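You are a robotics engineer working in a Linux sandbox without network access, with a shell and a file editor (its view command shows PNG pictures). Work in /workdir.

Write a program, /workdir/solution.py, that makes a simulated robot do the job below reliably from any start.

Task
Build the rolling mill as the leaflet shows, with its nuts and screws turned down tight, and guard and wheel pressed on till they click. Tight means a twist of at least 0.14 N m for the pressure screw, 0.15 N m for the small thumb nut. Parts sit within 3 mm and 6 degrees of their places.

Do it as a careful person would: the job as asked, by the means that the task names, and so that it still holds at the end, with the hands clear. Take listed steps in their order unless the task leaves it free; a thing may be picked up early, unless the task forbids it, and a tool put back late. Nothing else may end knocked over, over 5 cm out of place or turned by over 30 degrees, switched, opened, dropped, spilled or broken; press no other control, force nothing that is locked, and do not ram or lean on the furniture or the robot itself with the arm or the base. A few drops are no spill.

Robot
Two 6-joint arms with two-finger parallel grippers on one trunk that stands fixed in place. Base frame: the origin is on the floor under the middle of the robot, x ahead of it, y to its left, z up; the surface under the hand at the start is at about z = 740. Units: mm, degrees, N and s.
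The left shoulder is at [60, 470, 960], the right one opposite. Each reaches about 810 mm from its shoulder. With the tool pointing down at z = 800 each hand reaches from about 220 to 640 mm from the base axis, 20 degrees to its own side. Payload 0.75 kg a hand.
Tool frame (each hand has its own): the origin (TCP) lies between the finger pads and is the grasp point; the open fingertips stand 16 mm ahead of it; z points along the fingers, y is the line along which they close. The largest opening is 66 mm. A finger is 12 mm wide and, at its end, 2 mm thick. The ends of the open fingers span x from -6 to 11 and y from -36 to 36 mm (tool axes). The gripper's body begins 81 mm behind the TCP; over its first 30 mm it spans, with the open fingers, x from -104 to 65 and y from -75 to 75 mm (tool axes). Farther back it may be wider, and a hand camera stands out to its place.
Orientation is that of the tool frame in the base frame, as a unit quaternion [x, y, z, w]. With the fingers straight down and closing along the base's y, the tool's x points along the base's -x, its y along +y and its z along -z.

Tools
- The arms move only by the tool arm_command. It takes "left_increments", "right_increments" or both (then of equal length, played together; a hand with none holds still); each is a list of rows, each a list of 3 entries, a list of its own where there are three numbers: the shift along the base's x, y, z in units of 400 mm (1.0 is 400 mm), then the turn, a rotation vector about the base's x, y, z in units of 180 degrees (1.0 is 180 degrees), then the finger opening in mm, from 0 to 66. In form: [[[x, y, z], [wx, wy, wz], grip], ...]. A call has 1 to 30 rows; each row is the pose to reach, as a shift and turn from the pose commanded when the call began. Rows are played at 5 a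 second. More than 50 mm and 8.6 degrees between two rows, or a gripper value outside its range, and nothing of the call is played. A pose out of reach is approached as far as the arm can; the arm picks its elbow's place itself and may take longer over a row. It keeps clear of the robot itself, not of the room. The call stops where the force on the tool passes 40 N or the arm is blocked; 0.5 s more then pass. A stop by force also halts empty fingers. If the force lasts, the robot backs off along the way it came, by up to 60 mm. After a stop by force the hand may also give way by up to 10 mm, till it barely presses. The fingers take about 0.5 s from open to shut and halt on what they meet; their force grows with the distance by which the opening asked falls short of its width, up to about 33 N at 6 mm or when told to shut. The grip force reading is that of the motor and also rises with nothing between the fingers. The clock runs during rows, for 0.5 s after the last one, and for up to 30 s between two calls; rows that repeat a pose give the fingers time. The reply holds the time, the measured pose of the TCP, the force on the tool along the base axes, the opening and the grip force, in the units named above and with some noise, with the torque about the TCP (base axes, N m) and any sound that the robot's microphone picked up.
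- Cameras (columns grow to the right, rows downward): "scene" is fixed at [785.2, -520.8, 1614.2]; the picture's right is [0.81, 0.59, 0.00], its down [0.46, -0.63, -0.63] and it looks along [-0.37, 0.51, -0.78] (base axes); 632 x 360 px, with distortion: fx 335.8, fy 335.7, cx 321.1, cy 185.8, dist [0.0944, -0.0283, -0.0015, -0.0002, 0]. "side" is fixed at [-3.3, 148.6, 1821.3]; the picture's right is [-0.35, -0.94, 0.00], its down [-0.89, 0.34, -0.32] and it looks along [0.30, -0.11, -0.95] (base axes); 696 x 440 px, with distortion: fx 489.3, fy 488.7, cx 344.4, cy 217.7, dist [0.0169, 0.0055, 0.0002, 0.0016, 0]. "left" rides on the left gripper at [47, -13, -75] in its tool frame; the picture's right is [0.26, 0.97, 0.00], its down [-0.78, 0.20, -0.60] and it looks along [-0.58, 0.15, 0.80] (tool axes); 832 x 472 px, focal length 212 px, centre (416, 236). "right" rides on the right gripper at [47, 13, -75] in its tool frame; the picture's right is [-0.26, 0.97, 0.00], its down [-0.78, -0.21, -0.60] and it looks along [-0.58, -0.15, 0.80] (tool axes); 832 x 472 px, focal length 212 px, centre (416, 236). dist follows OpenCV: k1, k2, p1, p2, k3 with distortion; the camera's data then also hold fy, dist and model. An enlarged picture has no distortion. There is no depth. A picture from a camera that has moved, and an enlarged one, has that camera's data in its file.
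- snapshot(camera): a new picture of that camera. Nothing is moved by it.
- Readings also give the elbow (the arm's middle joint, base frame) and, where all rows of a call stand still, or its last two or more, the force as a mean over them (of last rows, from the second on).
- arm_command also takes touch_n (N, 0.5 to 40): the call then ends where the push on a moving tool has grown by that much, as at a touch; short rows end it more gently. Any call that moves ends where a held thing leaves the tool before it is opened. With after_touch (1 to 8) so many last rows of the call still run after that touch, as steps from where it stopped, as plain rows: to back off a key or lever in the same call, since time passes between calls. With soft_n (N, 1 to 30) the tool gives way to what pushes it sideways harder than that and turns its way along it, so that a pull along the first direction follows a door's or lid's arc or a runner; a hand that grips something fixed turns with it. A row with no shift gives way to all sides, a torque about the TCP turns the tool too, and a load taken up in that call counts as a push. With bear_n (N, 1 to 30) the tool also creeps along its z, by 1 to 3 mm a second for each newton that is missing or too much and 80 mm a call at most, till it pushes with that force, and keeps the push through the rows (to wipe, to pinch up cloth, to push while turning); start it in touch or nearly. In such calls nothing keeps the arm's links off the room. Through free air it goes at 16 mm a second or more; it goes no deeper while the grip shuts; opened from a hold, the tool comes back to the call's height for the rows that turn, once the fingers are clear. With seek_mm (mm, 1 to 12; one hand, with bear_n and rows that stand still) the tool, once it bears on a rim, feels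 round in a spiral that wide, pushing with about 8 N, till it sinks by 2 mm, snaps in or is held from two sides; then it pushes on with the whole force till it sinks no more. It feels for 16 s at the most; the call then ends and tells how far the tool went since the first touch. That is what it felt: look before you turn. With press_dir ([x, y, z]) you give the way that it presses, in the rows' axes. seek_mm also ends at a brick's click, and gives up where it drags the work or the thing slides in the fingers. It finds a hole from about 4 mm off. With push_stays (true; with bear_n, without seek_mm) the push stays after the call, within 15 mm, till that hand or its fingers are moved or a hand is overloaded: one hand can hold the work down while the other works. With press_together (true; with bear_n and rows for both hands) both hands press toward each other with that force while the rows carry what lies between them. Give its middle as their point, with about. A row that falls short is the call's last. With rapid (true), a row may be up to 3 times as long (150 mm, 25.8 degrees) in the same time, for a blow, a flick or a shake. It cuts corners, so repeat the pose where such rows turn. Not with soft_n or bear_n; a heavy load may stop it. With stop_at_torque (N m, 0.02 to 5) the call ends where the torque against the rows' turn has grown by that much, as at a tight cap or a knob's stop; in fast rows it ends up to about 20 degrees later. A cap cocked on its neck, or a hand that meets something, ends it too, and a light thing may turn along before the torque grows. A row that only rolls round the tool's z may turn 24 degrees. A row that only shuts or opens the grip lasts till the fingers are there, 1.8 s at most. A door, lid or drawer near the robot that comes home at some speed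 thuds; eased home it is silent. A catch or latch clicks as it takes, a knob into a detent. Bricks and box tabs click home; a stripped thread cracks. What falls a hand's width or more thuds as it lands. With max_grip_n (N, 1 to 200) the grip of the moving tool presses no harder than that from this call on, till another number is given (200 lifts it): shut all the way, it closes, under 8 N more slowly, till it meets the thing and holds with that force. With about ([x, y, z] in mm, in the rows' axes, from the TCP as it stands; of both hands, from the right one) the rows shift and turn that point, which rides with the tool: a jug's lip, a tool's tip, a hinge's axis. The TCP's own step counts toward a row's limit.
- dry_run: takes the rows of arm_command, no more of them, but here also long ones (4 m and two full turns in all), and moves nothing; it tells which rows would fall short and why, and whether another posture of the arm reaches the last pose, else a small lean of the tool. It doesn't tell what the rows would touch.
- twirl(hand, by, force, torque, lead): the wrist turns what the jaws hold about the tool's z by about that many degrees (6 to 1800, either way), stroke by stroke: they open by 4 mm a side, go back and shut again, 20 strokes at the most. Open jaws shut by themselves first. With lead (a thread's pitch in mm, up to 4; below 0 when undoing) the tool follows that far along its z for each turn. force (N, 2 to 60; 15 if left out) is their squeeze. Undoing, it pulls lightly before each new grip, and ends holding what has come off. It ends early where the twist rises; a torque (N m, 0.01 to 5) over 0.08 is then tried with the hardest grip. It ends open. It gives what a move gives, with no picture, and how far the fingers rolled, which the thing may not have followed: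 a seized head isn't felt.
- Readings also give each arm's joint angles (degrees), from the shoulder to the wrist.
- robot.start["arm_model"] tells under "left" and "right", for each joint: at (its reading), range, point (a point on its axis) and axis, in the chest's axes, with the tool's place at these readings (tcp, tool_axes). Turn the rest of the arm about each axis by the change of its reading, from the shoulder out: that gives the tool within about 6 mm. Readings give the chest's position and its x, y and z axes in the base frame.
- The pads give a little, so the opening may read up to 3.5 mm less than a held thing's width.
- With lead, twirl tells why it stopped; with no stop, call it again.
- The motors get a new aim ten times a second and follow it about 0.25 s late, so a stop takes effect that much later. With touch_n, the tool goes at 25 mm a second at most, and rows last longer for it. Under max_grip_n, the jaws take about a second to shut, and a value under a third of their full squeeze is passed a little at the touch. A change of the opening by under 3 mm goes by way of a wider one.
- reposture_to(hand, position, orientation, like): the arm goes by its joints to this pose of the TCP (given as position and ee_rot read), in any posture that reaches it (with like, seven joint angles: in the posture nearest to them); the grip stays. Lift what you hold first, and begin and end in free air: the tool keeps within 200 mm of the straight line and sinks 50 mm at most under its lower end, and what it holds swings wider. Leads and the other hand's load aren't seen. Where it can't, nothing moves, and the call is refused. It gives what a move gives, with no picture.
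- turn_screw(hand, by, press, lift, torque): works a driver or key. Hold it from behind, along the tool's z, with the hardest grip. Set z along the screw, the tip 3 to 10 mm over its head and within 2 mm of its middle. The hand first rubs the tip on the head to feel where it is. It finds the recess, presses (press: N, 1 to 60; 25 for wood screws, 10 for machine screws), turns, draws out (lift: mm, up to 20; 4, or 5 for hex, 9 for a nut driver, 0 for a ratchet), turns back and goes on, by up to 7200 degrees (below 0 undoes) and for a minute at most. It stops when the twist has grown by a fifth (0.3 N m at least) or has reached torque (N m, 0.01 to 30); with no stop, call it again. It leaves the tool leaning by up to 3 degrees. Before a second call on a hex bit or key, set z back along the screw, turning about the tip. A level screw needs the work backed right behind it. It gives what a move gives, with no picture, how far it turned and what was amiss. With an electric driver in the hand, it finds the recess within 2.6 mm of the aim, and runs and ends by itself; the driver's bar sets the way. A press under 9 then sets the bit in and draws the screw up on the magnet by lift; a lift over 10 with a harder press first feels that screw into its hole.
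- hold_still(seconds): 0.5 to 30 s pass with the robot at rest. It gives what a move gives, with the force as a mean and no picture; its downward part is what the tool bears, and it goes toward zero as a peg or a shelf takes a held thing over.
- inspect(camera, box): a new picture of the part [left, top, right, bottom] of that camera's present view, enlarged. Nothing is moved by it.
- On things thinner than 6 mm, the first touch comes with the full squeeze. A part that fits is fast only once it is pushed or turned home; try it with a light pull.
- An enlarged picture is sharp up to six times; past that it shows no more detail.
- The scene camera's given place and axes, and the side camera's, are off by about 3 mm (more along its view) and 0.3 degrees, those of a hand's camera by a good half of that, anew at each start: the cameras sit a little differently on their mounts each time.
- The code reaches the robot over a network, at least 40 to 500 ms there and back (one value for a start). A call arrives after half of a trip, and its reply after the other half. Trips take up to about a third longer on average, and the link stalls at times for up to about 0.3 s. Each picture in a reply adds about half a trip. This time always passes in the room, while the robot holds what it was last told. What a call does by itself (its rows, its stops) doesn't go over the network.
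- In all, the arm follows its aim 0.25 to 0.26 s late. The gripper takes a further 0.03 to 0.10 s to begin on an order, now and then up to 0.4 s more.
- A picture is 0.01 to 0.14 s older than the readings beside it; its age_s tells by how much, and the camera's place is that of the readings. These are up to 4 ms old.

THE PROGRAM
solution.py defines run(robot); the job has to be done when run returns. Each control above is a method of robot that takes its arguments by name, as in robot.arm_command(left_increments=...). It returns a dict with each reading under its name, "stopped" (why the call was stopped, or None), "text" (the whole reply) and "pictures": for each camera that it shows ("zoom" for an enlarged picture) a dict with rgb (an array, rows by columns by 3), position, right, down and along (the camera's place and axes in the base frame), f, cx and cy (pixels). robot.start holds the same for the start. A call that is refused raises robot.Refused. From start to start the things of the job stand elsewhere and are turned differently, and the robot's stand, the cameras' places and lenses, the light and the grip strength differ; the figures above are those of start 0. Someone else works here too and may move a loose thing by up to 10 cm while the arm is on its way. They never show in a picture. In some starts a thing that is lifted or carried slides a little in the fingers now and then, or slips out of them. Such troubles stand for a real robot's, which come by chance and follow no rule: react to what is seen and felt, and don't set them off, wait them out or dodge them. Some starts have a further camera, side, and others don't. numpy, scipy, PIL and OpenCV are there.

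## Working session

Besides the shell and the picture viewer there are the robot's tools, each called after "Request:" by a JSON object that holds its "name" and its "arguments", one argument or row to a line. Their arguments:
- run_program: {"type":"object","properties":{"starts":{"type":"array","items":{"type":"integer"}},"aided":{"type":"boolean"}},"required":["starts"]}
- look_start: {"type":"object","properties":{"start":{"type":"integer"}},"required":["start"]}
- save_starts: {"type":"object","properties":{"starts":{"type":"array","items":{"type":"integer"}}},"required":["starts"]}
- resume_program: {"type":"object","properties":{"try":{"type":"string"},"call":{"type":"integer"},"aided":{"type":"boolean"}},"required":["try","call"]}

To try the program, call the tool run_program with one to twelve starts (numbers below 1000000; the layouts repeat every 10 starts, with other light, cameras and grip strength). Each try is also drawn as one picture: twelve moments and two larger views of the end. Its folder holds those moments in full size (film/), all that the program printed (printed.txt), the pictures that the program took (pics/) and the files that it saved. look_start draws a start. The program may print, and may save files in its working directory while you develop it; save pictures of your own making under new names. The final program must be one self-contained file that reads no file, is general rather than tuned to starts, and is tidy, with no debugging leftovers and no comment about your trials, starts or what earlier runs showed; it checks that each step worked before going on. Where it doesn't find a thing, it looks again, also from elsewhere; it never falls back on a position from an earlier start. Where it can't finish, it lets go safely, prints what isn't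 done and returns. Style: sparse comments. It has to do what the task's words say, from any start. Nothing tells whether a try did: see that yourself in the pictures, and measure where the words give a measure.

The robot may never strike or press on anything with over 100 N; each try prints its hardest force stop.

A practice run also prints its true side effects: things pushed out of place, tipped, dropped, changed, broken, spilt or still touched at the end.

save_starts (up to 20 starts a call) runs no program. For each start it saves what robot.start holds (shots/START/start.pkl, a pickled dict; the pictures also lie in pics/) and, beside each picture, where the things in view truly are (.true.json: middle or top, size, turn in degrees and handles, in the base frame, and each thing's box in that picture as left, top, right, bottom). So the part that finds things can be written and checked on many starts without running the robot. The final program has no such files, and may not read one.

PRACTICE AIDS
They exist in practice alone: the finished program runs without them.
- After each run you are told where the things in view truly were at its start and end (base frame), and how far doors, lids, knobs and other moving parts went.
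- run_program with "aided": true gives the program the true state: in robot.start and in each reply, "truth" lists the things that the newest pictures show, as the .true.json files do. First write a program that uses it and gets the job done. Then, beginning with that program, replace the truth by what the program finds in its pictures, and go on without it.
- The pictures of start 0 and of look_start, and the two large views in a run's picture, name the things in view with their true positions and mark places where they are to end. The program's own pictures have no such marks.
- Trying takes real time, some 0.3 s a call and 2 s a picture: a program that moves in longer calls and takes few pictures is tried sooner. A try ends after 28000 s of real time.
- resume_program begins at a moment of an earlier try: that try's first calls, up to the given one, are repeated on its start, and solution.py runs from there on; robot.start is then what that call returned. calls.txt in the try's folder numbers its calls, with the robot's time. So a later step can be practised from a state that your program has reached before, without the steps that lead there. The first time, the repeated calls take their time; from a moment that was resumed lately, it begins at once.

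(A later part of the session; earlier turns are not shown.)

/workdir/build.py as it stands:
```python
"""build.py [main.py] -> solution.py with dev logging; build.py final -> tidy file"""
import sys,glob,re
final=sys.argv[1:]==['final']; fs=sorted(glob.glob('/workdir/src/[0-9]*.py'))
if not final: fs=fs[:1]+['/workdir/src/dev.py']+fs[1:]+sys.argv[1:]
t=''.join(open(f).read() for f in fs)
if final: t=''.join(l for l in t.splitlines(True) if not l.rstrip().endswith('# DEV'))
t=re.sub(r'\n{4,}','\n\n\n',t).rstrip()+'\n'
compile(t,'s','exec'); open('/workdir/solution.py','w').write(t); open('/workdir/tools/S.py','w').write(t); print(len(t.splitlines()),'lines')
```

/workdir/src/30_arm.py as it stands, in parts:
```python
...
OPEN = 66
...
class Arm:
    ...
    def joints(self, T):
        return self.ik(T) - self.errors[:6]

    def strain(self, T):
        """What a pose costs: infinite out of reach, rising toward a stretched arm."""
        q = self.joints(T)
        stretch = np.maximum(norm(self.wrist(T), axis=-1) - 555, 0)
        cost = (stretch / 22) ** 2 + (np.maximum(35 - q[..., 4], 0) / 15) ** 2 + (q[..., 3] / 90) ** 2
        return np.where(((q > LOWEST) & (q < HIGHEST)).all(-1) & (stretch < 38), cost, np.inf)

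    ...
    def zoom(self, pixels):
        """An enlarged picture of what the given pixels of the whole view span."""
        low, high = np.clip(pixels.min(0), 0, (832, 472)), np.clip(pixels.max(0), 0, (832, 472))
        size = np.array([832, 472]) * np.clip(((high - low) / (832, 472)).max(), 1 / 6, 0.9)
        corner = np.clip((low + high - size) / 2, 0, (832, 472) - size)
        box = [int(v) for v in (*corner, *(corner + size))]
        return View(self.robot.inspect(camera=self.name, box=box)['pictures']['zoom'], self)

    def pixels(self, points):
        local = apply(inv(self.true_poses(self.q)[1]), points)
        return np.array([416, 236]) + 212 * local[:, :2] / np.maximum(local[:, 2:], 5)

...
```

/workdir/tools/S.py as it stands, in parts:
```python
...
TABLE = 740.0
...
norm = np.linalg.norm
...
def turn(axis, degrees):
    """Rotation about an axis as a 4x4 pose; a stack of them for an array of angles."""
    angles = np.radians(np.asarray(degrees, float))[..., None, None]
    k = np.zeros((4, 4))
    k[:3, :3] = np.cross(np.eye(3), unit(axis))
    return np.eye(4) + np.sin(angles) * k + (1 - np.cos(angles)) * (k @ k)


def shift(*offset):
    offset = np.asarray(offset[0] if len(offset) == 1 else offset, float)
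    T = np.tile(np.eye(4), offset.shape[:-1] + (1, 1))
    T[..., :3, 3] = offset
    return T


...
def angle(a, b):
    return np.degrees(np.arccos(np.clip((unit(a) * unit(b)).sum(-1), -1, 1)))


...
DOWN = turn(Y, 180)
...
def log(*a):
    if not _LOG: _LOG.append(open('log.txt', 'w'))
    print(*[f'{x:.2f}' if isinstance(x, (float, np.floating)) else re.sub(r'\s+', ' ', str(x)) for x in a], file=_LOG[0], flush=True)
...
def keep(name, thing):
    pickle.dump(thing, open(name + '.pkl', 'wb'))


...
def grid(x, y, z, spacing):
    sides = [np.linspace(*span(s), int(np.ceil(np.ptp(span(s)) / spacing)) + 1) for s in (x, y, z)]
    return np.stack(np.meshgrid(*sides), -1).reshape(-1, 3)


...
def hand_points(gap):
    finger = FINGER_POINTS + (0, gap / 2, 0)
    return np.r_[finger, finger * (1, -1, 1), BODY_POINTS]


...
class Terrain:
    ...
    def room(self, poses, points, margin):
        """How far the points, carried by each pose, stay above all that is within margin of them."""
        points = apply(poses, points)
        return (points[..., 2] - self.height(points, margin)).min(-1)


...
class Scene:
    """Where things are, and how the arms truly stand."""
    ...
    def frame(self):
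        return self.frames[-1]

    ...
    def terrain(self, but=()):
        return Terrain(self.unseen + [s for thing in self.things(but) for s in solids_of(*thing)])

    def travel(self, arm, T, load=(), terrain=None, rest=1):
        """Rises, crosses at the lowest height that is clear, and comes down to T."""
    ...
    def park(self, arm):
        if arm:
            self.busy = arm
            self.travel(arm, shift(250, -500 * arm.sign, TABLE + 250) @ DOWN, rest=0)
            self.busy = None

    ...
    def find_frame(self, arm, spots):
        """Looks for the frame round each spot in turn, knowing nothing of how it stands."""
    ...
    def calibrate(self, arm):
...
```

```bash
cd /workdir && cat src/30_arm.py src/35_terrain.py src/40_scene.py src/dev.py mains/m1.py
```

```text
# ---------------------------------------------------------------- arms

UPPER, FORE, HAND = np.hypot(60, 300), 300.0, 200.0
CRANK = np.degrees(np.arctan2(60, 300))
LOWEST = np.array([-100, -60, 22, -150, 14, -168])
HIGHEST = np.array([110, 66, 150, 150, 120, 168])
OPEN = 66


def lead(q, slack):
    """How far a soft joint's command must lie ahead of it: its stiction, less its sag."""
    load = np.sin(np.radians(q[1] + CRANK))
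    stiction = np.array([0.13, 0.85 + 0.47 * load, 0.44, 0.1, 0.23, 0.15])
    return slack * stiction - (0, 0.9 + 0.9 * load, 0.35, 0, 0, 0)


class Arm:
    """Joint vectors are as read; poses are true ones, with the joints' offsets taken in."""

    def __init__(self, robot, name):
        self.robot, self.name = robot, name
        self.sign = 1 if name == 'right' else -1
        self.shoulder = np.array([60, -470 * self.sign, 960.0])
        self.errors = np.zeros(12)
        self.read(robot.start)
        self.given_mount = inv(self.fk(self.q)) @ camera_pose(robot.start['pictures'][name])
        self.grip = OPEN
        self.slack, self.trim = np.zeros(6), np.zeros(6)
        self.want, self.aim = self.q, self.q + lead(self.q, self.slack)

    def fk(self, q):
        q = np.moveaxis(np.asarray(q), -1, 0)
        s = self.sign
        return (shift(self.shoulder) @ turn(Z, s * q[0]) @ turn(Y, q[1]) @ shift(60, 0, 300)
                @ turn(Y, q[2]) @ shift(0, 0, FORE) @ turn(Z, s * q[3]) @ turn(Y, q[4])
                @ turn(Z, s * q[5]) @ shift(0, 0, HAND))

    def wrist(self, T):
        return T[..., :3, 3] - HAND * T[..., :3, 2] - self.shoulder

    def ik(self, T):
        x, y, z = np.moveaxis(self.wrist(T), -1, 0)
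        d = np.sqrt(x * x + y * y + z * z)
        bearing, lean = np.degrees([np.arctan2(y, x), np.arctan2(np.hypot(x, y), z)])
        upper, fore = (lean + s * np.degrees(np.arccos(np.clip((a * a + d * d - b * b) / (2 * a * d), -1, 1)))
                       for s, a, b in ((-1, UPPER, FORE), (1, FORE, UPPER)))
        M = turn(Y, -fore) @ turn(Z, -bearing) @ T
        roll, bend, spin = np.degrees([np.arctan2(M[..., 1, 2], M[..., 0, 2]),
                                       np.arccos(np.clip(M[..., 2, 2], -1, 1)),
                                       np.arctan2(M[..., 2, 1], -M[..., 2, 0])])
        s = self.sign
        return np.stack([s * bearing, upper - CRANK, fore - upper + CRANK, s * roll, bend, s * spin], -1)

    def joints(self, T):
        return self.ik(T) - self.errors[:6]

    def strain(self, T):
        """What a pose costs: infinite out of reach, rising toward a stretched arm."""
        q = self.joints(T)
        stretch = np.maximum(norm(self.wrist(T), axis=-1) - 555, 0)
        cost = (stretch / 22) ** 2 + (np.maximum(35 - q[..., 4], 0) / 15) ** 2 + (q[..., 3] / 90) ** 2
        return np.where(((q > LOWEST) & (q < HIGHEST)).all(-1) & (stretch < 38), cost, np.inf)

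    def true_poses(self, q, errors=None):
        """The tool's pose and the camera's."""
        errors = self.errors if errors is None else errors
        tool = self.fk(q + errors[:6])
        return tool, tool @ nudged(self.given_mount, errors[6:])

    @property
    def pose(self):
        return self.fk(self.q + self.errors[:6])

    @property
    def goal(self):
        return self.fk(self.want + self.errors[:6])

    def read(self, reply):
        T = shift(reply[self.name + '_position'])
        T[:3, :3] = Rotation.from_quat(reply[self.name + '_ee_rot']).as_matrix()
        self.q, self.gap = self.ik(T), reply[self.name + '_finger_gap']
        self.force, self.reply = np.array(reply[self.name + '_ft_force']), reply

    def play(self, path, rest=0, **options):
        """Follows joint vectors, leading each joint by its stiction the way that it moves."""
        aims = [self.aim]
        for q in path:
            self.slack = np.clip(self.slack + (q - self.want) / 0.12, -1, 1)
            self.want = np.array(q)
            aim = self.want + self.trim + lead(q, self.slack)
            step = step_between(self.fk(aims[-1]), self.fk(aim))
            count = int(max(norm(step[:3]) / 8.2, norm(step[3:]) / 47)) + 1
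            aims += list(np.linspace(aims[-1], aim, count + 1)[1:])
        aims = aims[1:] + aims[-1:] * rest
        for chunk in np.array_split(aims, -(-len(aims) // 21)):
            steps = step_between(self.fk(self.aim), self.fk(chunk))
            rows = [[(s[3:] / 400).tolist(), (s[:3] / 180).tolist(), float(self.grip)] for s in steps]
            self.read(self.robot.arm_command(**{self.name + '_increments': rows}, **options))
            self.aim = chunk[-1]
            trace(self, 'play', len(chunk))  # DEV
            if self.reply['stopped']:
                self.aim, self.trim = self.q, np.zeros(6)
                self.want = self.q - lead(self.q, self.slack)
                return False
        return True

    def straight(self, A, B, pace=20.0):
        step = step_between(A, B)
        return self.joints(blend(A, B, int(max(norm(step[:3]) / 6, norm(step[3:]) / pace)) + 1))

    def line(self, T, pace=20.0, rest=0, **options):
        return self.play(self.straight(self.goal, T, pace), rest, **options)

    def sweep(self, A, B):
        """Joint vectors from A to B, with a soft start and end."""
        path = np.linspace(self.joints(A), self.joints(B), 41)
        steps = step_between(self.fk(path[:-1]), self.fk(path[1:]))
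        rows = np.maximum(norm(steps[:, :3], axis=1) / 7.2, norm(steps[:, 3:], axis=1) / 38)
        rows = np.r_[0, np.cumsum(rows)]
        speeds = np.minimum(0.35 + 0.35 * np.arange(int(rows[-1]) + 3), 1)
        at = np.cumsum(np.minimum(speeds, speeds[::-1]))
        return np.transpose([np.interp(at / at[-1] * rows[-1], rows, q) for q in path.T])

    def raised(self, T, z):
        """T lifted to z, and drawn toward the shoulder as far as the reach demands."""
        T = shift(0, 0, max(z - T[2, 3], 0)) @ T
        wrist = self.wrist(T)
        room = np.sqrt(max(max(585, min(norm(wrist), 590)) ** 2 - wrist[2] ** 2, 0))
        return shift(*unit(wrist[:2]) * min(room - norm(wrist[:2]), 0), 0) @ T

    def settle(self, T=None, tolerance=0.6, pivot=(0, 0, 0), tries=5):
        """Corrects, in free air, what the soft joints fall short of T."""
        if T is not None:
            self.line(T, rest=2)
        for _ in range(tries):
            miss = step_between(self.pose, self.goal, pivot)
            if norm(miss[3:] * (1, 1, 0.4)) < tolerance and norm(miss[:3]) < 0.5 + tolerance / 2:
                return True
            target, short = self.want, self.want - self.q
            self.trim = self.trim + short
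            self.want = np.where(np.abs(short) > 0.04, self.q, target)
            self.play([target], rest=2)
        return False

    def jaws(self, opening):
        self.grip = float(np.clip(opening, 0, OPEN))
        self.play([self.want])

    def snapshot(self):
        return View(self.robot.snapshot(camera=self.name)['pictures'][self.name], self)

    def zoom(self, pixels):
        """An enlarged picture of what the given pixels of the whole view span."""
        low, high = np.clip(pixels.min(0), 0, (832, 472)), np.clip(pixels.max(0), 0, (832, 472))
        size = np.array([832, 472]) * np.clip(((high - low) / (832, 472)).max(), 1 / 6, 0.9)
        corner = np.clip((low + high - size) / 2, 0, (832, 472) - size)
        box = [int(v) for v in (*corner, *(corner + size))]
        return View(self.robot.inspect(camera=self.name, box=box)['pictures']['zoom'], self)

    def pixels(self, points):
        local = apply(inv(self.true_poses(self.q)[1]), points)
        return np.array([416, 236]) + 212 * local[:, :2] / np.maximum(local[:, 2:], 5)

    def close_up(self, shape, T, margin=4.0):
        corners = apply(T, shape.corners)
        pixels = self.pixels(corners)
        slack = margin * 212 / norm(corners.mean(0) - self.true_poses(self.q)[1][:3, 3]) + 2
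        return self.zoom(np.r_[pixels - slack, pixels + slack])

    def viewpoints(self, point, distance):
        """Tool poses that have the point in the open part of the camera's view."""
        attitudes = (turn(Z, np.arange(0, 360, 20))[:, None, None] @ turn(Y, [1, 12, 24, 36, 48])[:, None]
                     @ DOWN @ turn(Z, np.arange(0, 360, 30))).reshape(-1, 4, 4)
        return shift(point) @ attitudes @ shift(-self.given_mount[:3, 3] - distance * unit((-0.08, 0, 1)))


# ---------------------------------------------------------------- room to move

class Terrain:
    """The height of whatever stands on the table, a cell to the mm."""
    CORNER, SIZE = np.array([100, -800]), np.array([850, 1600])

    def __init__(self, solids):
        self.maps = {0: np.full(self.SIZE, TABLE, 'f4')}
        for solid in sorted(solids, key=lambda s: s[:, 2].max()):
            cells = np.round((solid[:, :2] - self.CORNER)[:, ::-1] * 8).astype('i4')
            cv2.fillConvexPoly(self.maps[0], cv2.convexHull(cells), float(solid[:, 2].max()), shift=3)

    def height(self, points, margin):
        if margin not in self.maps:
            disc = cv2.getStructuringElement(cv2.MORPH_ELLIPSE if margin < 8 else cv2.MORPH_RECT,
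                                             (2 * margin + 1,) * 2)
            self.maps[margin] = cv2.dilate(self.maps[0], disc)
        cells = np.clip(points[..., :2] - self.CORNER + 0.5, 0, self.SIZE - 1).astype('i4')
        return self.maps[margin][cells[..., 0], cells[..., 1]]

    def room(self, poses, points, margin):
        """How far the points, carried by each pose, stay above all that is within margin of them."""
        points = apply(poses, points)
        return (points[..., 2] - self.height(points, margin)).min(-1)


def solids_of(shape, T):
    return [apply(T, solid) for solid in shape.solids]


# ---------------------------------------------------------------- the scene

class Scene:
    """Where things are, and how the arms truly stand."""

    def __init__(self, robot):
        self.robot = robot
        self.arms = [Arm(robot, 'left'), Arm(robot, 'right')]
        self.frames, self.sightings = [], []
        self.parts, self.fixed = [], []
        self.unseen = [grid((200, 950), 800, (TABLE, TABLE + 145), 2000),
                       grid((660, 950), (-250, 400), (TABLE, TABLE + 260), 2000)]
        self.busy = None

    @property
    def frame(self):
        return self.frames[-1]

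    def things(self, but=()):
        things = [(FRAME, self.frame)] if self.frames and FRAME not in but else []
        return things + self.fixed + [(part.kind.shape, part.pose) for part in self.parts
                                      if part.pose is not None and part not in but]

    def terrain(self, but=()):
        return Terrain(self.unseen + [s for thing in self.things(but) for s in solids_of(*thing)])

    def travel(self, arm, T, load=(), terrain=None, rest=1):
        """Rises, crosses at the lowest height that is clear, and comes down to T."""
        terrain = terrain or self.terrain()
        if self.busy is not arm:
            self.park(self.busy)
            self.busy = arm
        points = np.r_[hand_points(max(arm.grip, arm.gap)), np.reshape(load, (-1, 3))]
        for z in np.arange(min(arm.goal[2, 3], T[2, 3]), TABLE + 360, 12):
            A, B = arm.raised(arm.goal, z), arm.raised(T, z)
            across = np.linspace(arm.joints(A), arm.joints(B), 30) + arm.errors[:6]
            if terrain.room(arm.fk(across), points, 14).min() > 16:
                break
        path = [arm.straight(arm.goal, A, 25), arm.sweep(A, B), arm.straight(B, T, 25)]
        if not arm.play(np.concatenate(path), rest):
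            raise Trouble(f'the {arm.name} arm met something on its way')

    def park(self, arm):
        if arm:
            self.busy = arm
            self.travel(arm, shift(250, -500 * arm.sign, TABLE + 250) @ DOWN, rest=0)
            self.busy = None

    def look(self, arm, point, distance, wrist=None, unlike=None):
        """Brings the point into view, with the least motion or with the wrist's joints as given."""
        terrain, poses = self.terrain(), arm.viewpoints(point, distance)
        joints = arm.joints(poses)
        cost = arm.strain(poses) + norm(joints - arm.want, axis=1) / 30
        if wrist is not None:
            cost += norm(joints[:, (3, 5)] - wrist, axis=1) / 8
        if unlike is not None:
            cost += np.maximum(35 - angle(poses[:, :3, 2], unlike), 0) / 3
        for k in np.argsort(cost)[:300]:
            if cost[k] < np.inf and terrain.room(poses[k], hand_points(OPEN), 14) > 20:
                self.travel(arm, poses[k], terrain=terrain, rest=3)
                return True
        return False

    def note(self, view, fit):
        """Adds a sighting of the frame and fits the arms' errors and the frame's place to all."""
        to_camera = np.kron(np.eye(2), view.pose[:3, :3].T)
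        spread = np.linalg.inv(to_camera @ fit.weight @ to_camera.T + 1e-4 * np.eye(6))
        weight = np.linalg.cholesky(np.linalg.inv(spread + np.diag([0.05] * 3 + [0.2] * 3) ** 2)).T
        self.sightings.append((self.arms.index(view.arm), len(self.frames) - 1, view.joints,
                               inv(view.pose) @ fit.pose, weight))
        self.adjust()
        log('note', view.arm.name, fit.score, fit.seen, 'miss', self.miss, 'err', view.arm.errors, 'frame', self.frame[:2, 3], heading(self.frame))  # DEV

    def adjust(self):
        which, stand, joints, seen, weights = map(np.array, zip(*self.sightings))
        likely = np.tile([1.5, 0.4, 0.6, 3, 1.5, 2.5] + [0.2] * 3 + [1.5] * 3, 2)

        def frames(x):
            return shift(np.c_[x[24::3], x[25::3], np.full(len(self.frames), TABLE)]) @ turn(Z, x[26::3])

        def misses(x):
            cameras = np.zeros((len(which), 4, 4))
            for k, arm in enumerate(self.arms):
                cameras[which == k] = arm.true_poses(joints[which == k], x[12 * k:12 * k + 12])[1]
            steps = step_between(inv(cameras) @ frames(x)[stand], seen, FRAME.centre)
            weighed = (weights @ steps[..., None])[..., 0]
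            weighed /= np.sqrt(1 + (weighed ** 2).mean(1, keepdims=True) / 4) ** 0.75
            return np.r_[weighed.ravel(), x[:24] / likely, (x - start)[24:] / 1000]

        start = np.concatenate([arm.errors for arm in self.arms]
                               + [(T[0, 3], T[1, 3], heading(T)) for T in self.frames])
        x = least_squares(misses, start, max_nfev=12).x
        self.arms[0].errors, self.arms[1].errors, self.frames = x[:12], x[12:24], list(frames(x))
        self.miss = misses(x)[:6 * len(which)].reshape(-1, 6).std(1).round(1)[-12:]  # DEV

    def find_frame(self, arm, spots):
        """Looks for the frame round each spot in turn, knowing nothing of how it stands."""
        for spot in spots:
            if not self.look(arm, np.r_[spot, TABLE + 50], 380):
                continue
            view = arm.snapshot()
            for blob in blobs(blue(view), 900)[:2]:
                middle = view.ground(np.argwhere(blob).mean(0)[::-1], TABLE + 35)
                if not 250 < middle[0] < 750 or abs(middle[1]) > 350 or not self.look(arm, middle, 370):
                    continue
                view = arm.zoom(arm.pixels(middle + grid(100, 100, (-35, 100), 300)))
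                mask = blue(view)
                fits = [fit for blob in blobs(mask, 3000)[:1] for fit in
                        search(FRAME, view, mask, blob, turn(Z, np.arange(0, 360, 5)), keep=3)]
                fits += [Fit(FRAME, fit.pose @ turn(Z, 180), [view], 8) for fit in fits]
                log('find', [round(float(f.score), 2) for f in fits])  # DEV
                best = max(fits, key=lambda fit: fit.score, default=None)
                if best and best.score > 0.4:
                    if not self.frames or arm.errors.any():
                        self.frames.append(best.pose)
                    self.note(view, best)
                    return
                break
        raise Trouble('the frame was not found')

    def calibrate(self, arm):
        for distance, wrist in ((300, (-40, 80)), (220, (35, 130)), (280, (40, -20)),
                                (200, (-30, -90)), (330, (0, -130))):
            if self.look(arm, apply(self.frame, (0, 0, 55)), distance, wrist):
                view = arm.close_up(FRAME, self.frame, 10)
                fit = Fit(FRAME, self.frame, [view], 8)
                if fit.score > 0.35:
                    self.note(view, fit)


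def blue(view):
    red, green, blue = np.moveaxis(np.log(cv2.GaussianBlur(view.rgb, (0, 0), 1.0) + 6.0), -1, 0)
    return ((blue - red > 0.3) & (blue - green > 0.12)).astype('f4')

import pickle, time
np.set_printoptions(linewidth=200, suppress=True, precision=2)
_LOG, TRACE = [], []
def log(*a):
    if not _LOG: _LOG.append(open('log.txt', 'w'))
    print(*[f'{x:.2f}' if isinstance(x, (float, np.floating)) else re.sub(r'\s+', ' ', str(x)) for x in a], file=_LOG[0], flush=True)
def trace(arm, what, n):
    TRACE.append((arm.name, arm.reply['clock'], n, arm.q.copy(), arm.aim.copy(), arm.want.copy(), arm.slack.copy(), arm.force, arm.gap))
    if arm.reply['stopped']: log('STOP', arm.name, arm.reply['clock'], arm.reply['stopped'], arm.force)
def keep(name, thing):
    pickle.dump(thing, open(name + '.pkl', 'wb'))


def run(robot):
    t0=time.process_time(); sc=Scene(robot)
    for arm in sc.arms: sc.park(arm)
    spots=[(480,30),(400,30),(580,30)]
    for arm in sc.arms:
        sc.find_frame(arm,spots); sc.calibrate(arm); spots=[sc.frame[:2,3]]+spots
        log('t',arm.reply['clock'],'cpu',time.process_time()-t0)
    strips=[]
    for arm in sc.arms[::-1]:
        for x,pitch in((300,0),(420,0),(490,14),(500,32)):
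            sc.travel(arm,shift(x,-300*arm.sign,995)@turn(Y,-pitch)@DOWN,rest=2); arm.snapshot()
    keep('cal',dict(errors=[a.errors for a in sc.arms],mount=[a.given_mount for a in sc.arms],frame=sc.frame,sight=sc.sightings,trace=TRACE))
    print('t',arm.reply['clock'],'cpu',round(time.process_time()-t0))
```

```bash
cd /workdir && cat tools/off.py tools/pfit.py tools/fit_b.py tools/mont.py tools/topv.py; ls runs; ls runs/008_start5 runs/008_start5/pics; cat runs/008_start5/calls.txt | head -60
```

```text
"""offline access to a run's pictures with its calibration"""
import os,sys,pickle,glob,json,types
os.chdir('/workdir/tools')
from S import *
import S
from mont import mont
S.log=lambda *a:None
def rundirs(run): return sorted(glob.glob(f'/workdir/runs/{int(run):03d}_start*'),key=lambda d:int(d.split('start')[-1]))
def picture(f):
    p=json.load(open(f[:-4]+'.json')); p['rgb']=cv2.imread(f)[:,:,::-1].copy(); return p
def arms_of(d):
    c=pickle.load(open(d+'/cal.pkl','rb')); rb=types.SimpleNamespace(start=pickle.load(open('/workdir/shots/0/start.pkl','rb')))
    sc=Scene(rb)
    for a,e,m in zip(sc.arms,c['errors'],c['mount']): a.errors=e; a.given_mount=m; a.gap=66
    sc.frames=[c['frame']]; return sc,c
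def overlay(view,things,gamma=.8,others=(),k=1):
    im=((view.rgb[:,:,::-1]/255.)**gamma*255).astype('u1').copy(); im=cv2.resize(im,None,fx=k,fy=k,interpolation=cv2.INTER_CUBIC)
    for sh,T in things:
        for x,y in (view.edges(sh,T,[o for o in others if o[1] is not T])[1]+.5)*k-.5: cv2.circle(im,(int(x*16),int(y*16)),13,(0,255,0),-1,cv2.LINE_AA,4)
    return im
def truth(n):
    o={}
    for f in glob.glob(f'/workdir/shots/{n%10}/pics/*.true.json'):
        j=json.load(open(f)); j=j['things'] if isinstance(j,dict) and 'things' in j else j
        for t in j: o[(t['name'],tuple(t['centre']))]=t
    return list(o.values())
def view_of(run,n,arm):
    return View(picture(glob.glob(f'{rundirs(run)[0]}/pics/{n:03d}_*.png')[0]),arm)
def tri(*obs):
    A=np.zeros((3,3)); b=np.zeros(3)
    for v,uv in obs:
        d=unit(v.ground(uv,0)-v.pose[:3,3]); M=np.eye(3)-np.outer(d,d); A+=M; b+=M@v.pose[:3,3]
    return np.linalg.solve(A,b)
"""offline parametric model fit"""
import numpy as np, cv2
from scipy.spatial.transform import Rotation as Rot
from io_ import *
class Sh:
    def __init__(s): s.sol=[]; s.seg=[]; s.crease=[]; s.rods=[]
    def hull(s,A,B,edges=True):
        A,B=np.array(A,float),np.array(B,float); c=(A.mean(0)+B.mean(0))/2; n=len(A); pl=[]
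        for tri in [A[[0,1,2]],B[[0,1,2]]]+[np.array([A[i],A[(i+1)%n],B[i]]) for i in range(n)]:
            v=np.cross(tri[1]-tri[0],tri[2]-tri[0]); v/=np.linalg.norm(v)+1e-12
            if v@(c-tri[0])>0: v=-v
            pl.append(np.r_[v,v@tri[0]])
        s.sol.append(np.array(pl))
        if edges:
            for i in range(n):
                for a,b in ((A[i],A[(i+1)%n]),(B[i],B[(i+1)%n]),(A[i],B[i])): s.seg.append((a,b)); s.crease.append(True)
    def box(s,x0,x1,y0,y1,z0,z1,ix=0,iy=0,edges=True):
        x0,x1=sorted((x0,x1)); y0,y1=sorted((y0,y1))
        s.hull([(x0,y0,z0),(x1,y0,z0),(x1,y1,z0),(x0,y1,z0)],[(x0+ix,y0+iy,z1),(x1-ix,y0+iy,z1),(x1-ix,y1-iy,z1),(x0+ix,y1-iy,z1)],edges)
    def circ(s,c,ax,r,n=32,a0=0,a1=360):
        t=np.radians(np.linspace(a0,a1,n+1)); e=np.eye(3)
        return np.array(c,float)+r*(np.cos(t)[:,None]*e[(ax+1)%3]+np.sin(t)[:,None]*e[(ax+2)%3])
    def line(s,P):
        for a,b in zip(P[:-1],P[1:]): s.seg.append((np.array(a,float),np.array(b,float))); s.crease.append(False)
    def ring(s,c,ax,r,**k): s.line(s.circ(c,ax,r,**k))
    def rod(s,c,ax,h0,h1,r,rings=(1,1),r1=None):
        e=np.eye(3)[ax]; a,b=np.array(c)+e*h0,np.array(c)+e*h1; r1=r if r1 is None else r1
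        s.hull(s.circ(a,ax,r,16)[:-1],s.circ(b,ax,r1,16)[:-1],False)
        if r1==r: s.rods.append((a,b,r))
        if rings[0]: s.ring(a,ax,r)
        if rings[1]: s.ring(b,ax,r1)
    def inside(s,P):
        return np.any([(P@p[:,:3].T-p[:,3]).max(-1)<0 for p in s.sol],0)
    def hidden(s,P,C,eps=.08):
        h=np.zeros(len(P),bool)
        for p in s.sol:
            a=p[:,:3]@C-p[:,3]+eps; b=P@p[:,:3].T-p[:,3]+eps
            with np.errstate(all='ignore'): t=a/(a-b)
            tin=np.where((a>0)&(b<=0),t,0).max(1); tout=np.where((a<=0)&(b>0),t,1).min(1)
            h|=~((a>0)&(b>0)).any(1)&(tin<tout)
        return h
    def segs(s,C):
        S=list(s.seg)
        for a,b,r in s.rods:
            ax=(b-a)/np.linalg.norm(b-a); v=C-a; v=v-ax*(v@ax); d=np.linalg.norm(v); v/=d; k=min(r/d,1)
            for sg in(1,-1):
                o=r*(k*v+sg*np.sqrt(1-k*k)*np.cross(ax,v)); S.append((a+o,b+o))
        return np.array(S)
    def sample(s,C,step):
        S=s.segs(C); L=np.linalg.norm(S[:,1]-S[:,0],axis=1); n=np.maximum(1,np.round(L/step)).astype(int)
        i=np.repeat(np.arange(len(S)),n); t=np.concatenate([(np.arange(k)+.5)/k for k in n])
        D=(S[i,1]-S[i,0]); P=S[i,0]+D*t[:,None]; D/=np.linalg.norm(D,axis=1)[:,None]+1e-9
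        cr=np.r_[s.crease,np.zeros(len(S)-len(s.crease),bool)].astype(bool)[i]
        u=np.cross(D,[.31,.53,.79]); u/=np.linalg.norm(u,axis=1)[:,None]+1e-9; v=np.cross(D,u); a=np.arange(24)*np.pi/12
        cnt=s.inside(P[:,None]+.2*(np.cos(a)[None,:,None]*u[:,None]+np.sin(a)[None,:,None]*v[:,None])).sum(1)
        ok=~(cr&((cnt==12)|(cnt==24)))&~s.hidden(P,C)
        return i[ok],t[ok],D[ok]
def px(p,Q): return np.stack([p['cx']-.5+p['f']*Q[:,0]/Q[:,2],p['cy']-.5+p['f']*Q[:,1]/Q[:,2]],1)
def peaks(img,u,n,L,K=4):
    s=np.arange(-L-1,L+2); t=np.c_[-n[:,1],n[:,0]]; prof=0
    for o in(-1.5,0,1.5):
        G=(u+o*t)[:,None]+s[None,:,None]*n[:,None]
        prof=prof+cv2.remap(img,G[...,0].astype('f4'),G[...,1].astype('f4'),cv2.INTER_LINEAR,borderMode=cv2.BORDER_REPLICATE)/3
    g=np.linalg.norm(prof[:,2:]-prof[:,:-2],axis=2); a,b,c=g[:,:-2],g[:,1:-1],g[:,2:]
    pk=np.where((b>a)&(b>=c),b,0); k=np.argsort(-pk,1)[:,:K]; T=lambda x:np.take_along_axis(x,k,1)
    off=k-L+1+np.clip(.5*(T(a)-T(c))/(T(a)-2*T(b)+T(c)-1e-9),-.5,.5)
    return off,T(pk)
def relpose(p,R,T):
    M=np.array([p['right'],p['down'],p['along']]); U,_,V=np.linalg.svd(M); M=U@V
    return [M@R,M@(np.array(T)-p['position'])]
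def prep(p):
    if 'img' not in p: p['img']=cv2.GaussianBlur(np.sqrt(p['rgb'].astype('f4')+5)*16,(0,0),.8)
    return p['img']
def shift_search(sh,p,pose,rng,step=1.5,rots=(0,)):
    img=prep(p); gx=cv2.Sobel(img,-1,1,0)/4; gy=cv2.Sobel(img,-1,0,1)/4; maps=[]
    for a in np.arange(8)*np.pi/8:
        g=np.linalg.norm(gx*np.cos(a)+gy*np.sin(a),axis=2); o=np.linalg.norm(-gx*np.sin(a)+gy*np.cos(a),axis=2)
        g=np.maximum(g-o,0); g=g/(g+10); maps.append(np.pad(cv2.GaussianBlur(cv2.dilate(g.astype('f4'),np.ones((5,5))),(0,0),2),rng+2))
    best=(-1,)
    for rot in rots:
        R,T=pose; R=R@Rot.from_euler('z',rot,degrees=True).as_matrix(); C=-R.T@T; i,t,D=sh.sample(C,step); S=sh.segs(C); P=S[i,0]+(S[i,1]-S[i,0])*t[:,None]
        u=px(p,P@R.T+T); d=px(p,(P+D*.1)@R.T+T)-u; b=np.round((np.arctan2(d[:,1],d[:,0])+np.pi/2)/(np.pi/8)).astype(int)%8
        H,W=img.shape[:2]; acc=0
        for (x,y),k in zip(np.round(u).astype(int),b):
            if 0<=x<W and 0<=y<H: acc=acc+maps[k][y+2:y+2+2*rng+1:2,x+2:x+2+2*rng+1:2]
        acc=acc/len(u); y,x=np.unravel_index(acc.argmax(),acc.shape)
        if acc.max()>best[0]: best=(acc.max(),R,u.mean(0),np.array([2*x-rng,2*y-rng]))
    _,R,m,s=best; ray=lambda u:np.r_[(u-[p['cx'],p['cy']])/p['f'],1]
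    Q=Rot.align_vectors([ray(m+s)],[ray(m)])[0].as_matrix()
    return [Q@R,Q@pose[1]]
def fit(make,par,free,views,poses,sched,step=1.0,prior=2.0):
    par=dict(par); p0=dict(par); nf=len(free)
    for L,sig,usepar in sched:
        sh=make(**par); alt=[make(**{**par,k:par[k]+.01}) for k in free] if usepar else []
        data=[]
        for p,(R,T) in zip(views,poses):
            C=-R.T@T; i,t,D=sh.sample(C,step); pt=lambda s:(lambda S:S[i,0]+(S[i,1]-S[i,0])*t[:,None])(s.segs(C))
            P=pt(sh); Q=P@R.T+T; u=px(p,Q); d=px(p,(P+D*.1)@R.T+T)-u; d/=np.linalg.norm(d,axis=1)[:,None]+1e-9; n=np.c_[d[:,1],-d[:,0]]
            H,W=p['rgb'].shape[:2]; ok=(u[:,0]>3)&(u[:,0]<W-4)&(u[:,1]>3)&(u[:,1]<H-4)
            g=p['f']/Q[:,2:]*np.c_[n,-(n*Q[:,:2]).sum(1)/Q[:,2]]
            J=np.zeros((len(P),nf+6*len(views))); k=nf+6*len(data); J[:,k:k+3]=np.cross(Q-T,g)/50; J[:,k+3:k+6]=g
            for j,a in enumerate(alt): J[:,j]=(g*((pt(a)-P)@R.T)).sum(1)/.01
            data.append((J[ok],*peaks(prep(p),u[ok],n[ok],L)))
        J,off,st=[np.concatenate(x) for x in zip(*data)]; x=np.zeros(J.shape[1]); st=st**2/(st**2+36)
        for s in np.geomspace(max(L/2,sig),sig,8):
            r=off-(J@x)[:,None]; w=st*np.exp(-r*r/2/s/s); w/=w.sum(1,keepdims=True)+.2
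            W=w.sum(1); lam=np.r_[np.full(nf,1/prior**2),np.full(6*len(views),.02)]*s*s*4
            A=J.T@(J*W[:,None])+np.diag(lam); b=J.T@(w*off).sum(1); b[:nf]+=lam[:nf]*[(p0[k]-par[k])*usepar for k in free] if nf else 0
            x=np.linalg.solve(A,b)
        for j,k in enumerate(free): par[k]+=x[j]
        for v,po in enumerate(poses):
            e=x[nf+6*v:nf+6*v+6]; po[0]=Rot.from_rotvec(e[:3]/50).as_matrix()@po[0]; po[1]=po[1]+e[3:]
    sd=np.sqrt(np.diag(np.linalg.inv(A)))[:nf]
    print(' '.join(f'{k}={par[k]:.2f}'+('?' if s>.3 else '') for k,s in zip(free,sd)),'inl',round(W.mean(),2),'rms',round(np.sqrt((w*r*r).sum()/w.sum()),2))
    return par
def draw(sh,p,pose,step=1.0,crop=True,gamma=.8):
    R,T=pose; C=-R.T@T; i,t,D=sh.sample(C,step); S=sh.segs(C); P=S[i,0]+(S[i,1]-S[i,0])*t[:,None]; u=px(p,P@R.T+T)
    im=((p['rgb'][:,:,::-1]/255.)**gamma*255).astype('u1'); im=cv2.resize(im,None,fx=2,fy=2,interpolation=cv2.INTER_CUBIC); u=u*2+.5
    for x,y in u: cv2.circle(im,(int(x*16),int(y*16)),16,(0,255,0),-1,cv2.LINE_AA,4)
    if crop:
        c=(u.min(0)+u.max(0))/2; h=np.ptp(u,axis=0).max()/2+20
        im=cv2.warpAffine(im,np.array([[1,0,h-c[0]],[0,1,h-c[1]]]),(int(2*h),int(2*h)))
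    return im
def Rz(d): return Rot.from_euler('z',d,degrees=True).as_matrix()
def Rx(d): return Rot.from_euler('x',d,degrees=True).as_matrix()
def Ry(d): return Rot.from_euler('y',d,degrees=True).as_matrix()
def camerr(p,pose,R,T):
    M=np.array([p['right'],p['down'],p['along']]); Mt=pose[0]@R.T; C=np.array(T)-Mt.T@pose[1]
    return (C-p['position']).round(1),Rot.from_matrix(Mt.T@M).as_rotvec(degrees=True).round(2)
import off, numpy as np
from pfit import *; from mont import mont
sc,c=off.arms_of(off.rundirs(8)[0])
def cal(n,arm=1):
    p=load(5,n); v=off.View(p,sc.arms[arm]); p['position']=v.pose[:3,3]; p['right'],p['down'],p['along']=v.pose[:3,:3].T; return p
def guard(d,w,h,t,tb,tr):
    s=Sh(); s.box(-d,-d+tb,-w+t,w-t,0,h-tr); s.box(-d,0,-w,w,h-tr,h)
    for a in(1,-1): s.box(-d,0,a*(w-t),a*w,0,h-tr)
    return s
def wheel(r,rw,ch,ri,web,hr,h0,h1,b0,b1):
    s=Sh(); o=(0,0,0); s.rod(o,0,-rw+ch,rw-ch,r); s.rod(o,0,-web,web,r-ch,(0,0)); s.rod(o,0,-h0,h1,hr)
    for a in(1,-1): s.ring((a*rw,0,0),0,r-ch); s.ring((a*rw,0,0),0,ri); s.ring((a*web,0,0),0,hr)
    s.ring((-h0,0,0),0,b0); s.ring((h1,0,0),0,b1)
    return s
def run(make,par,fixed,ns,R,T,name,rng=50,rots=(-4,0,4)):
    V=[cal(n) for n in ns]
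    poses=[shift_search(make(**par),p,relpose(p,R,T),rng,1,rots) for p in V]
    print(name,end=' '); fit(make,par,[],V,poses,[(24,6,0),(16,4,0),(10,3,0)],.7)
    par=fit(make,par,[k for k in par if k not in fixed],V,poses,[(24,6,1),(16,4,1),(12,3,1),(8,2,1),(6,1.2,1),(4,.8,1),(4,.7,1)],.5,3)
    for n,p,po in zip(ns,V,poses):
        M=np.array([p['right'],p['down'],p['along']]); print('  ',n,(p['position']+M.T@po[1]).round(1),Rot.from_matrix(M.T@po[0]).as_euler('xyz',degrees=True).round(1))
    return [draw(make(**par),p,po,1.2,gamma=.6) for p,po in zip(V,poses)]
if __name__=='__main__':
    ims=run(guard,dict(d=20,w=25,h=101,t=2,tb=2,tr=2),['h'],[106,109,113],Rz(184),[586,51,740],'guard')
    ims+=run(wheel,dict(r=45,rw=5,ch=1,ri=37,web=3,hr=10,h0=6,h1=10,b0=5.5,b1=5.2),['r'],[187,191,196],Rz(-90),[578,-320,795],'wheel',120)
    mont(ims,'../pics/m.png',3,560)
import sys, cv2, numpy as np, glob, os
def mont(files, out, cols=2, w=832, gamma=1.0):
    ims=[]
    for f in files:
        im=cv2.imread(f) if isinstance(f,str) else f
        im=cv2.resize(im,(w,int(im.shape[0]*w/im.shape[1])),interpolation=cv2.INTER_AREA if w<im.shape[1] else cv2.INTER_CUBIC)
        if gamma!=1: im=((im/255.)**gamma*255).astype(np.uint8)
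        if isinstance(f,str): cv2.putText(im,os.path.basename(f)[:-4],(4,14),0,0.5,(0,255,255),1)
        ims.append(im)
    h=max(i.shape[0] for i in ims); rows=-(-len(ims)//cols)
    M=np.zeros((rows*h,cols*w,3),np.uint8)
    for k,i in enumerate(ims): M[k//cols*h:k//cols*h+i.shape[0],k%cols*w:k%cols*w+w]=i
    cv2.imwrite(out,M)
if __name__=='__main__':
    run,cols,w=sys.argv[1],int(sys.argv[2]),int(sys.argv[3])
    d=glob.glob(f'/workdir/runs/{int(run):03d}_*')[0]
    fs=[glob.glob(f'{d}/pics/{int(n):03d}_*.png')[0] for n in sys.argv[4:]]
    mont(fs,'/workdir/pics/m.png',cols,w,float(os.environ.get('G',1)))
import pickle,sys,cv2,numpy as np,json,glob
from mont import mont
def top(n,z=745,S=1.0):
    st=pickle.load(open(f'/workdir/shots/{n}/start.pkl','rb')); P=st['pictures']; cam='side' if 'side' in P else 'scene'; p=P[cam]
    y,x=np.meshgrid(np.arange(620,-620,-S),np.arange(780,180,-S)); W=np.stack([x,y,0*x+z],-1).reshape(-1,3)
    M=np.array([p['right'],p['down'],p['along']]); Q=(W-p['position'])@M.T
    K=np.array([[p['f'],0,p['cx']-.5],[0,p.get('fy',p['f']),p['cy']-.5],[0,0,1]])
    u=cv2.projectPoints(Q,np.zeros(3),np.zeros(3),K,np.array(p.get('dist',np.zeros(5)),float))[0].reshape(*x.shape,2).astype('f4')
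    im=cv2.remap(p['rgb'][:,:,::-1].copy(),u[...,0],u[...,1],cv2.INTER_CUBIC)
    c=lambda X,Y:(int((620-Y)/S),int((780-X)/S))
    for s in(1,-1):
        for r,col in((510,(0,255,255)),(585,(255,255,0))): cv2.circle(im,c(60,470*s),int(r/S),col,1)
    for X in range(200,800,100): cv2.line(im,c(X,620),c(X,600),(255,255,255),2)
    cv2.putText(im,f'{n} {cam}',(30,40),0,1.2,(0,0,255),2)
    return im
if __name__=='__main__': mont([top(int(n)) for n in sys.argv[1:]],'../pics/m.png',2,900)
002_start1
003_start0
004_start0
005_start0
006_start15
006_start5
007_start5
008_start0
008_start1
008_start2
008_start3
008_start4
008_start5
008_start6
008_start7
008_start8
008_start9
runs/008_start5:
cal.pkl
calls.txt
film
film.png
log.txt
pics
printed.txt
solution.py

runs/008_start5/pics:
000_left.json
000_left.png
000_right.json
000_right.png
000_scene.json
000_scene.png
000_side.json
000_side.png
005_left.json
005_left.png
008_zoom.json
008_zoom.png
011_zoom.json
011_zoom.png
015_zoom.json
015_zoom.png
019_zoom.json
019_zoom.png
023_zoom.json
023_zoom.png
028_right.json
028_right.png
031_zoom.json
031_zoom.png
034_zoom.json
034_zoom.png
037_zoom.json
037_zoom.png
041_zoom.json
041_zoom.png
045_zoom.json
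045_zoom.png
049_right.json
049_right.png
051_right.json
051_right.png
054_right.json
054_right.png
056_right.json
056_right.png
060_left.json
060_left.png
063_left.json
063_left.png
065_left.json
065_left.png
067_left.json
067_left.png
1 3.2 s arm_command
2 7.1 s arm_command
3 11.2 s arm_command
4 11.3 s snapshot
5 13.8 s arm_command
6 13.9 s inspect
7 19.2 s arm_command
8 19.3 s inspect
9 22.6 s arm_command
10 25.4 s arm_command
11 25.5 s inspect
12 28.9 s arm_command
13 32.0 s arm_command
14 32.1 s inspect
15 36.2 s arm_command
16 39.8 s arm_command
17 40.0 s inspect
18 43.9 s arm_command
19 47.7 s arm_command
20 52.1 s arm_command
21 52.3 s snapshot
22 54.6 s arm_command
23 54.7 s inspect
24 60.9 s arm_command
25 61.0 s inspect
26 65.9 s arm_command
27 66.0 s inspect
28 69.5 s arm_command
29 72.3 s arm_command
30 72.5 s inspect
31 76.4 s arm_command
32 79.9 s arm_command
33 80.0 s inspect
34 84.3 s arm_command
35 88.1 s arm_command
36 88.3 s snapshot
37 91.0 s arm_command
38 91.1 s snapshot
39 93.4 s arm_command
40 93.6 s snapshot
41 96.1 s arm_command
42 96.2 s snapshot
43 99.5 s arm_command
44 102.5 s arm_command
45 102.7 s snapshot
46 105.4 s arm_command
47 105.5 s snapshot
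48 107.8 s arm_command
49 108.0 s snapshot
50 110.5 s arm_command
51 110.7 s snapshot
```

View /workdir/start0/pics/000_scene.png

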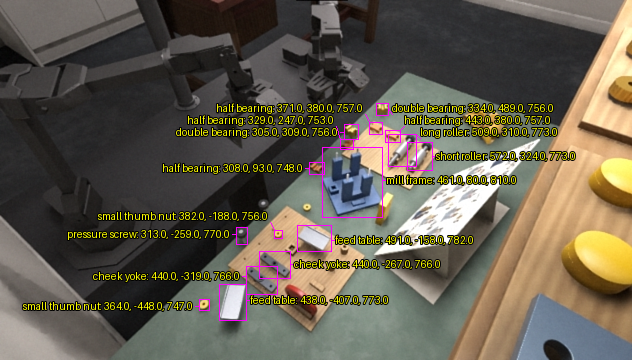

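```bash
cd /workdir && cat > mains/m2.py <<'EOF'


def run(robot):
    sc=Scene(robot)
    for arm in sc.arms: sc.park(arm)
    spots=[(480,30),(400,30),(580,30)]
    for arm in sc.arms:
        sc.find_frame(arm,spots); sc.calibrate(arm); spots=[sc.frame[:2,3]]+spots
    keep('cal',dict(errors=[a.errors for a in sc.arms],mount=[a.given_mount for a in sc.arms],frame=sc.frame,sight=sc.sightings))
    sc.unseen=[grid((200,950),800,(TABLE,TABLE+112),2000),grid((660, 950), (-250, 400), (TABLE, TABLE + 260), 2000)]
    L,R=sc.arms
    def shoot(arm,name,p,size,dirs,dist=210):
        p=np.array(p,float); terrain=sc.terrain()
        for az,el in dirs:
            d=-np.array([np.cos(np.radians(az))*np.cos(np.radians(el)),np.sin(np.radians(az))*np.cos(np.radians(el)),np.sin(np.radians(el))])
            best=None
            for D in (dist,dist+40,dist+80):
                eye=p-d*D
                att=(turn(Z,np.arange(0,360,15))[:,None,None]@turn(Y,[1,12,24,36,48,60])[:,None]@DOWN@turn(Z,np.arange(0,360,15))).reshape(-1,4,4)
                poses=shift(eye)@att@shift(-arm.given_mount[:3,3])
                loc=np.einsum('nji,j->ni',att[:,:3,:3],d)
                cost=arm.strain(poses)+norm(arm.joints(poses)-arm.want,axis=1)/100+(angle(loc,(0.05,0,1))/5)**2
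                for k in np.argsort(cost)[:100]:
                    if cost[k]<25 and terrain.room(poses[k],hand_points(OPEN),14)>12: best=poses[k]; break
                if best is not None: break
            if best is None: log(name,az,el,'none'); continue
            sc.travel(arm,best,terrain=terrain,rest=4)
            arm.zoom(arm.pixels(p+grid(size,size,size,500))); log(name,az,el,D)
    shoot(R,'guard',(320,-305,795),45,[(200,40),(270,40),(330,45),(30,50),(110,45),(180,85)])
    shoot(R,'wheel',(520,-368,800),42,[(90,40),(130,45),(180,50),(230,45),(270,40),(180,85)])
    shoot(R,'feed',(423,-287,785),42,[(90,45),(180,50),(230,35),(270,45),(180,85)])
    shoot(R,'screw',(322,-145,775),30,[(200,40),(270,45),(180,85)])
    shoot(R,'nut',(410,-490,748),15,[(200,45),(270,50),(180,85)])
    shoot(R,'board',(423,-270,755),100,[(180,88),(200,55),(270,55)],300)
    shoot(R,'leaflet',(720,60,850),150,[(180,35),(235,35)],400)
    shoot(L,'cradle',(490,265,770),70,[(180,50),(90,45),(130,45),(180,88)])
    shoot(L,'halves',(357,330,760),50,[(180,50),(90,45),(180,88)])
    shoot(L,'board',(425,260,755),100,[(180,88),(160,55),(90,55)],300)
    shoot(L,'leaflet',(720,60,850),150,[(125,35)],400)
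EOF
python3 build.py mains/m2.py
```

```text
856 lines
```

Request:
{"name": "run_program", "arguments": {
  "starts": [15]
}}

```text
start 15: the program ran to its end; ended at 297 s after 130 calls; force stops 0; side effects: none; picture: runs/009_start15/film.png
truly, at the start (base frame, mm): mill frame middle [427.0, 41.0, 810.0], turned 98.0 degrees; long roller middle [459.0, 260.0, 773.0], turned 0.0 degrees; short roller middle [522.0, 274.0, 773.0], turned 0.0 degrees; half bearing middle [277.0, -69.0, 748.0], turned -101.0 degrees; double bearing middle [475.0, 407.0, 752.0], turned 64.0 degrees; half bearing middle [393.0, 330.0, 757.0], turned -90.0 degrees; feed table middle [634.0, -247.0, 773.0], turned 8.0 degrees; cheek yoke middle [310.0, -437.0, 749.0], turned -64.0 degrees; half bearing middle [406.0, 422.0, 748.0], turned -173.0 degrees; double bearing middle [562.0, 79.0, 756.0], turned -101.0 degrees; half bearing middle [321.0, 330.0, 757.0], turned -90.0 degrees; feed table middle [423.0, -287.0, 782.0], turned 162.0 degrees; cheek yoke middle [400.0, -113.0, 749.0], turned -84.0 degrees; pressure screw middle [551.0, -98.0, 770.0], turned 50.0 degrees; small thumb nut middle [685.0, -350.0, 747.0], turned 14.0 degrees; small thumb nut middle [272.0, -119.0, 747.0], turned 1.0 degrees
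truly, at the end (base frame, mm): mill frame middle [427.0, 41.0, 810.0], turned 98.0 degrees; long roller middle [459.0, 260.0, 773.0], turned 0.0 degrees; short roller middle [522.0, 274.0, 773.0], turned 0.0 degrees; half bearing middle [277.0, -69.0, 748.0], turned -101.0 degrees; double bearing middle [475.0, 407.0, 752.0], turned 64.0 degrees; half bearing middle [393.0, 330.0, 757.0], turned -90.0 degrees; feed table middle [634.0, -247.0, 773.0], turned 8.0 degrees; cheek yoke middle [310.0, -437.0, 749.0], turned -64.0 degrees; half bearing middle [406.0, 422.0, 748.0], turned -173.0 degrees; double bearing middle [562.0, 79.0, 756.0], turned -101.0 degrees; half bearing middle [321.0, 330.0, 757.0], turned -90.0 degrees; feed table middle [423.0, -287.0, 782.0], turned 162.0 degrees; cheek yoke middle [400.0, -113.0, 749.0], turned -84.0 degrees; pressure screw middle [551.0, -98.0, 770.0], turned 50.0 degrees; small thumb nut middle [685.0, -350.0, 747.0], turned 14.0 degrees; small thumb nut middle [272.0, -119.0, 747.0], turned 1.0 degrees
```

```bash
cd /workdir && grep -v -e note -e find runs/009_start15/log.txt | tr '\n' ';'; ls runs/009_start15/pics/*.png | sed 's/.*\///;s/.png//' | tr '\n' ' '
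```

```text
guard 200 40 none;guard 270 40 210;guard 330 45 210;guard 30 50 210;guard 110 45 210;guard 180 85 210;wheel 90 40 210;wheel 130 45 210;wheel 180 50 210;wheel 230 45 210;wheel 270 40 210;wheel 180 85 210;feed 90 45 210;feed 180 50 210;feed 230 35 210;feed 270 45 210;feed 180 85 210;screw 200 40 210;screw 270 45 210;screw 180 85 210;nut 200 45 210;nut 270 50 210;nut 180 85 210;board 180 88 300;board 200 55 300;board 270 55 300;leaflet 180 35 400;leaflet 235 35 400;cradle 180 50 210;cradle 90 45 210;cradle 130 45 210;cradle 180 88 210;halves 180 50 210;halves 90 45 210;halves 180 88 210;board 180 88 300;board 160 55 300;board 90 55 300;leaflet 125 35 400;000_left 000_right 000_scene 000_side 005_left 008_zoom 011_zoom 015_zoom 019_zoom 023_zoom 028_right 031_zoom 034_zoom 036_zoom 040_zoom 044_zoom 048_zoom 051_zoom 053_zoom 056_zoom 058_zoom 064_zoom 066_zoom 070_zoom 074_zoom 077_zoom 080_zoom 084_zoom 088_zoom 092_zoom 094_zoom 097_zoom 100_zoom 104_zoom 107_zoom 111_zoom 113_zoom 116_zoom 118_zoom 121_zoom 124_zoom 127_zoom 131_zoom 135_zoom 138_zoom 140_zoom 144_zoom 147_zoom 151_zoom 153_zoom 155_zoom 158_zoom 160_zoom 162_zoom 
```

```bash
cd /workdir && G=0.75 python3 tools/mont.py 9 3 640 48 51 53 56 58 64 66 70 74 77 80 84
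```

```text
(no output)
```

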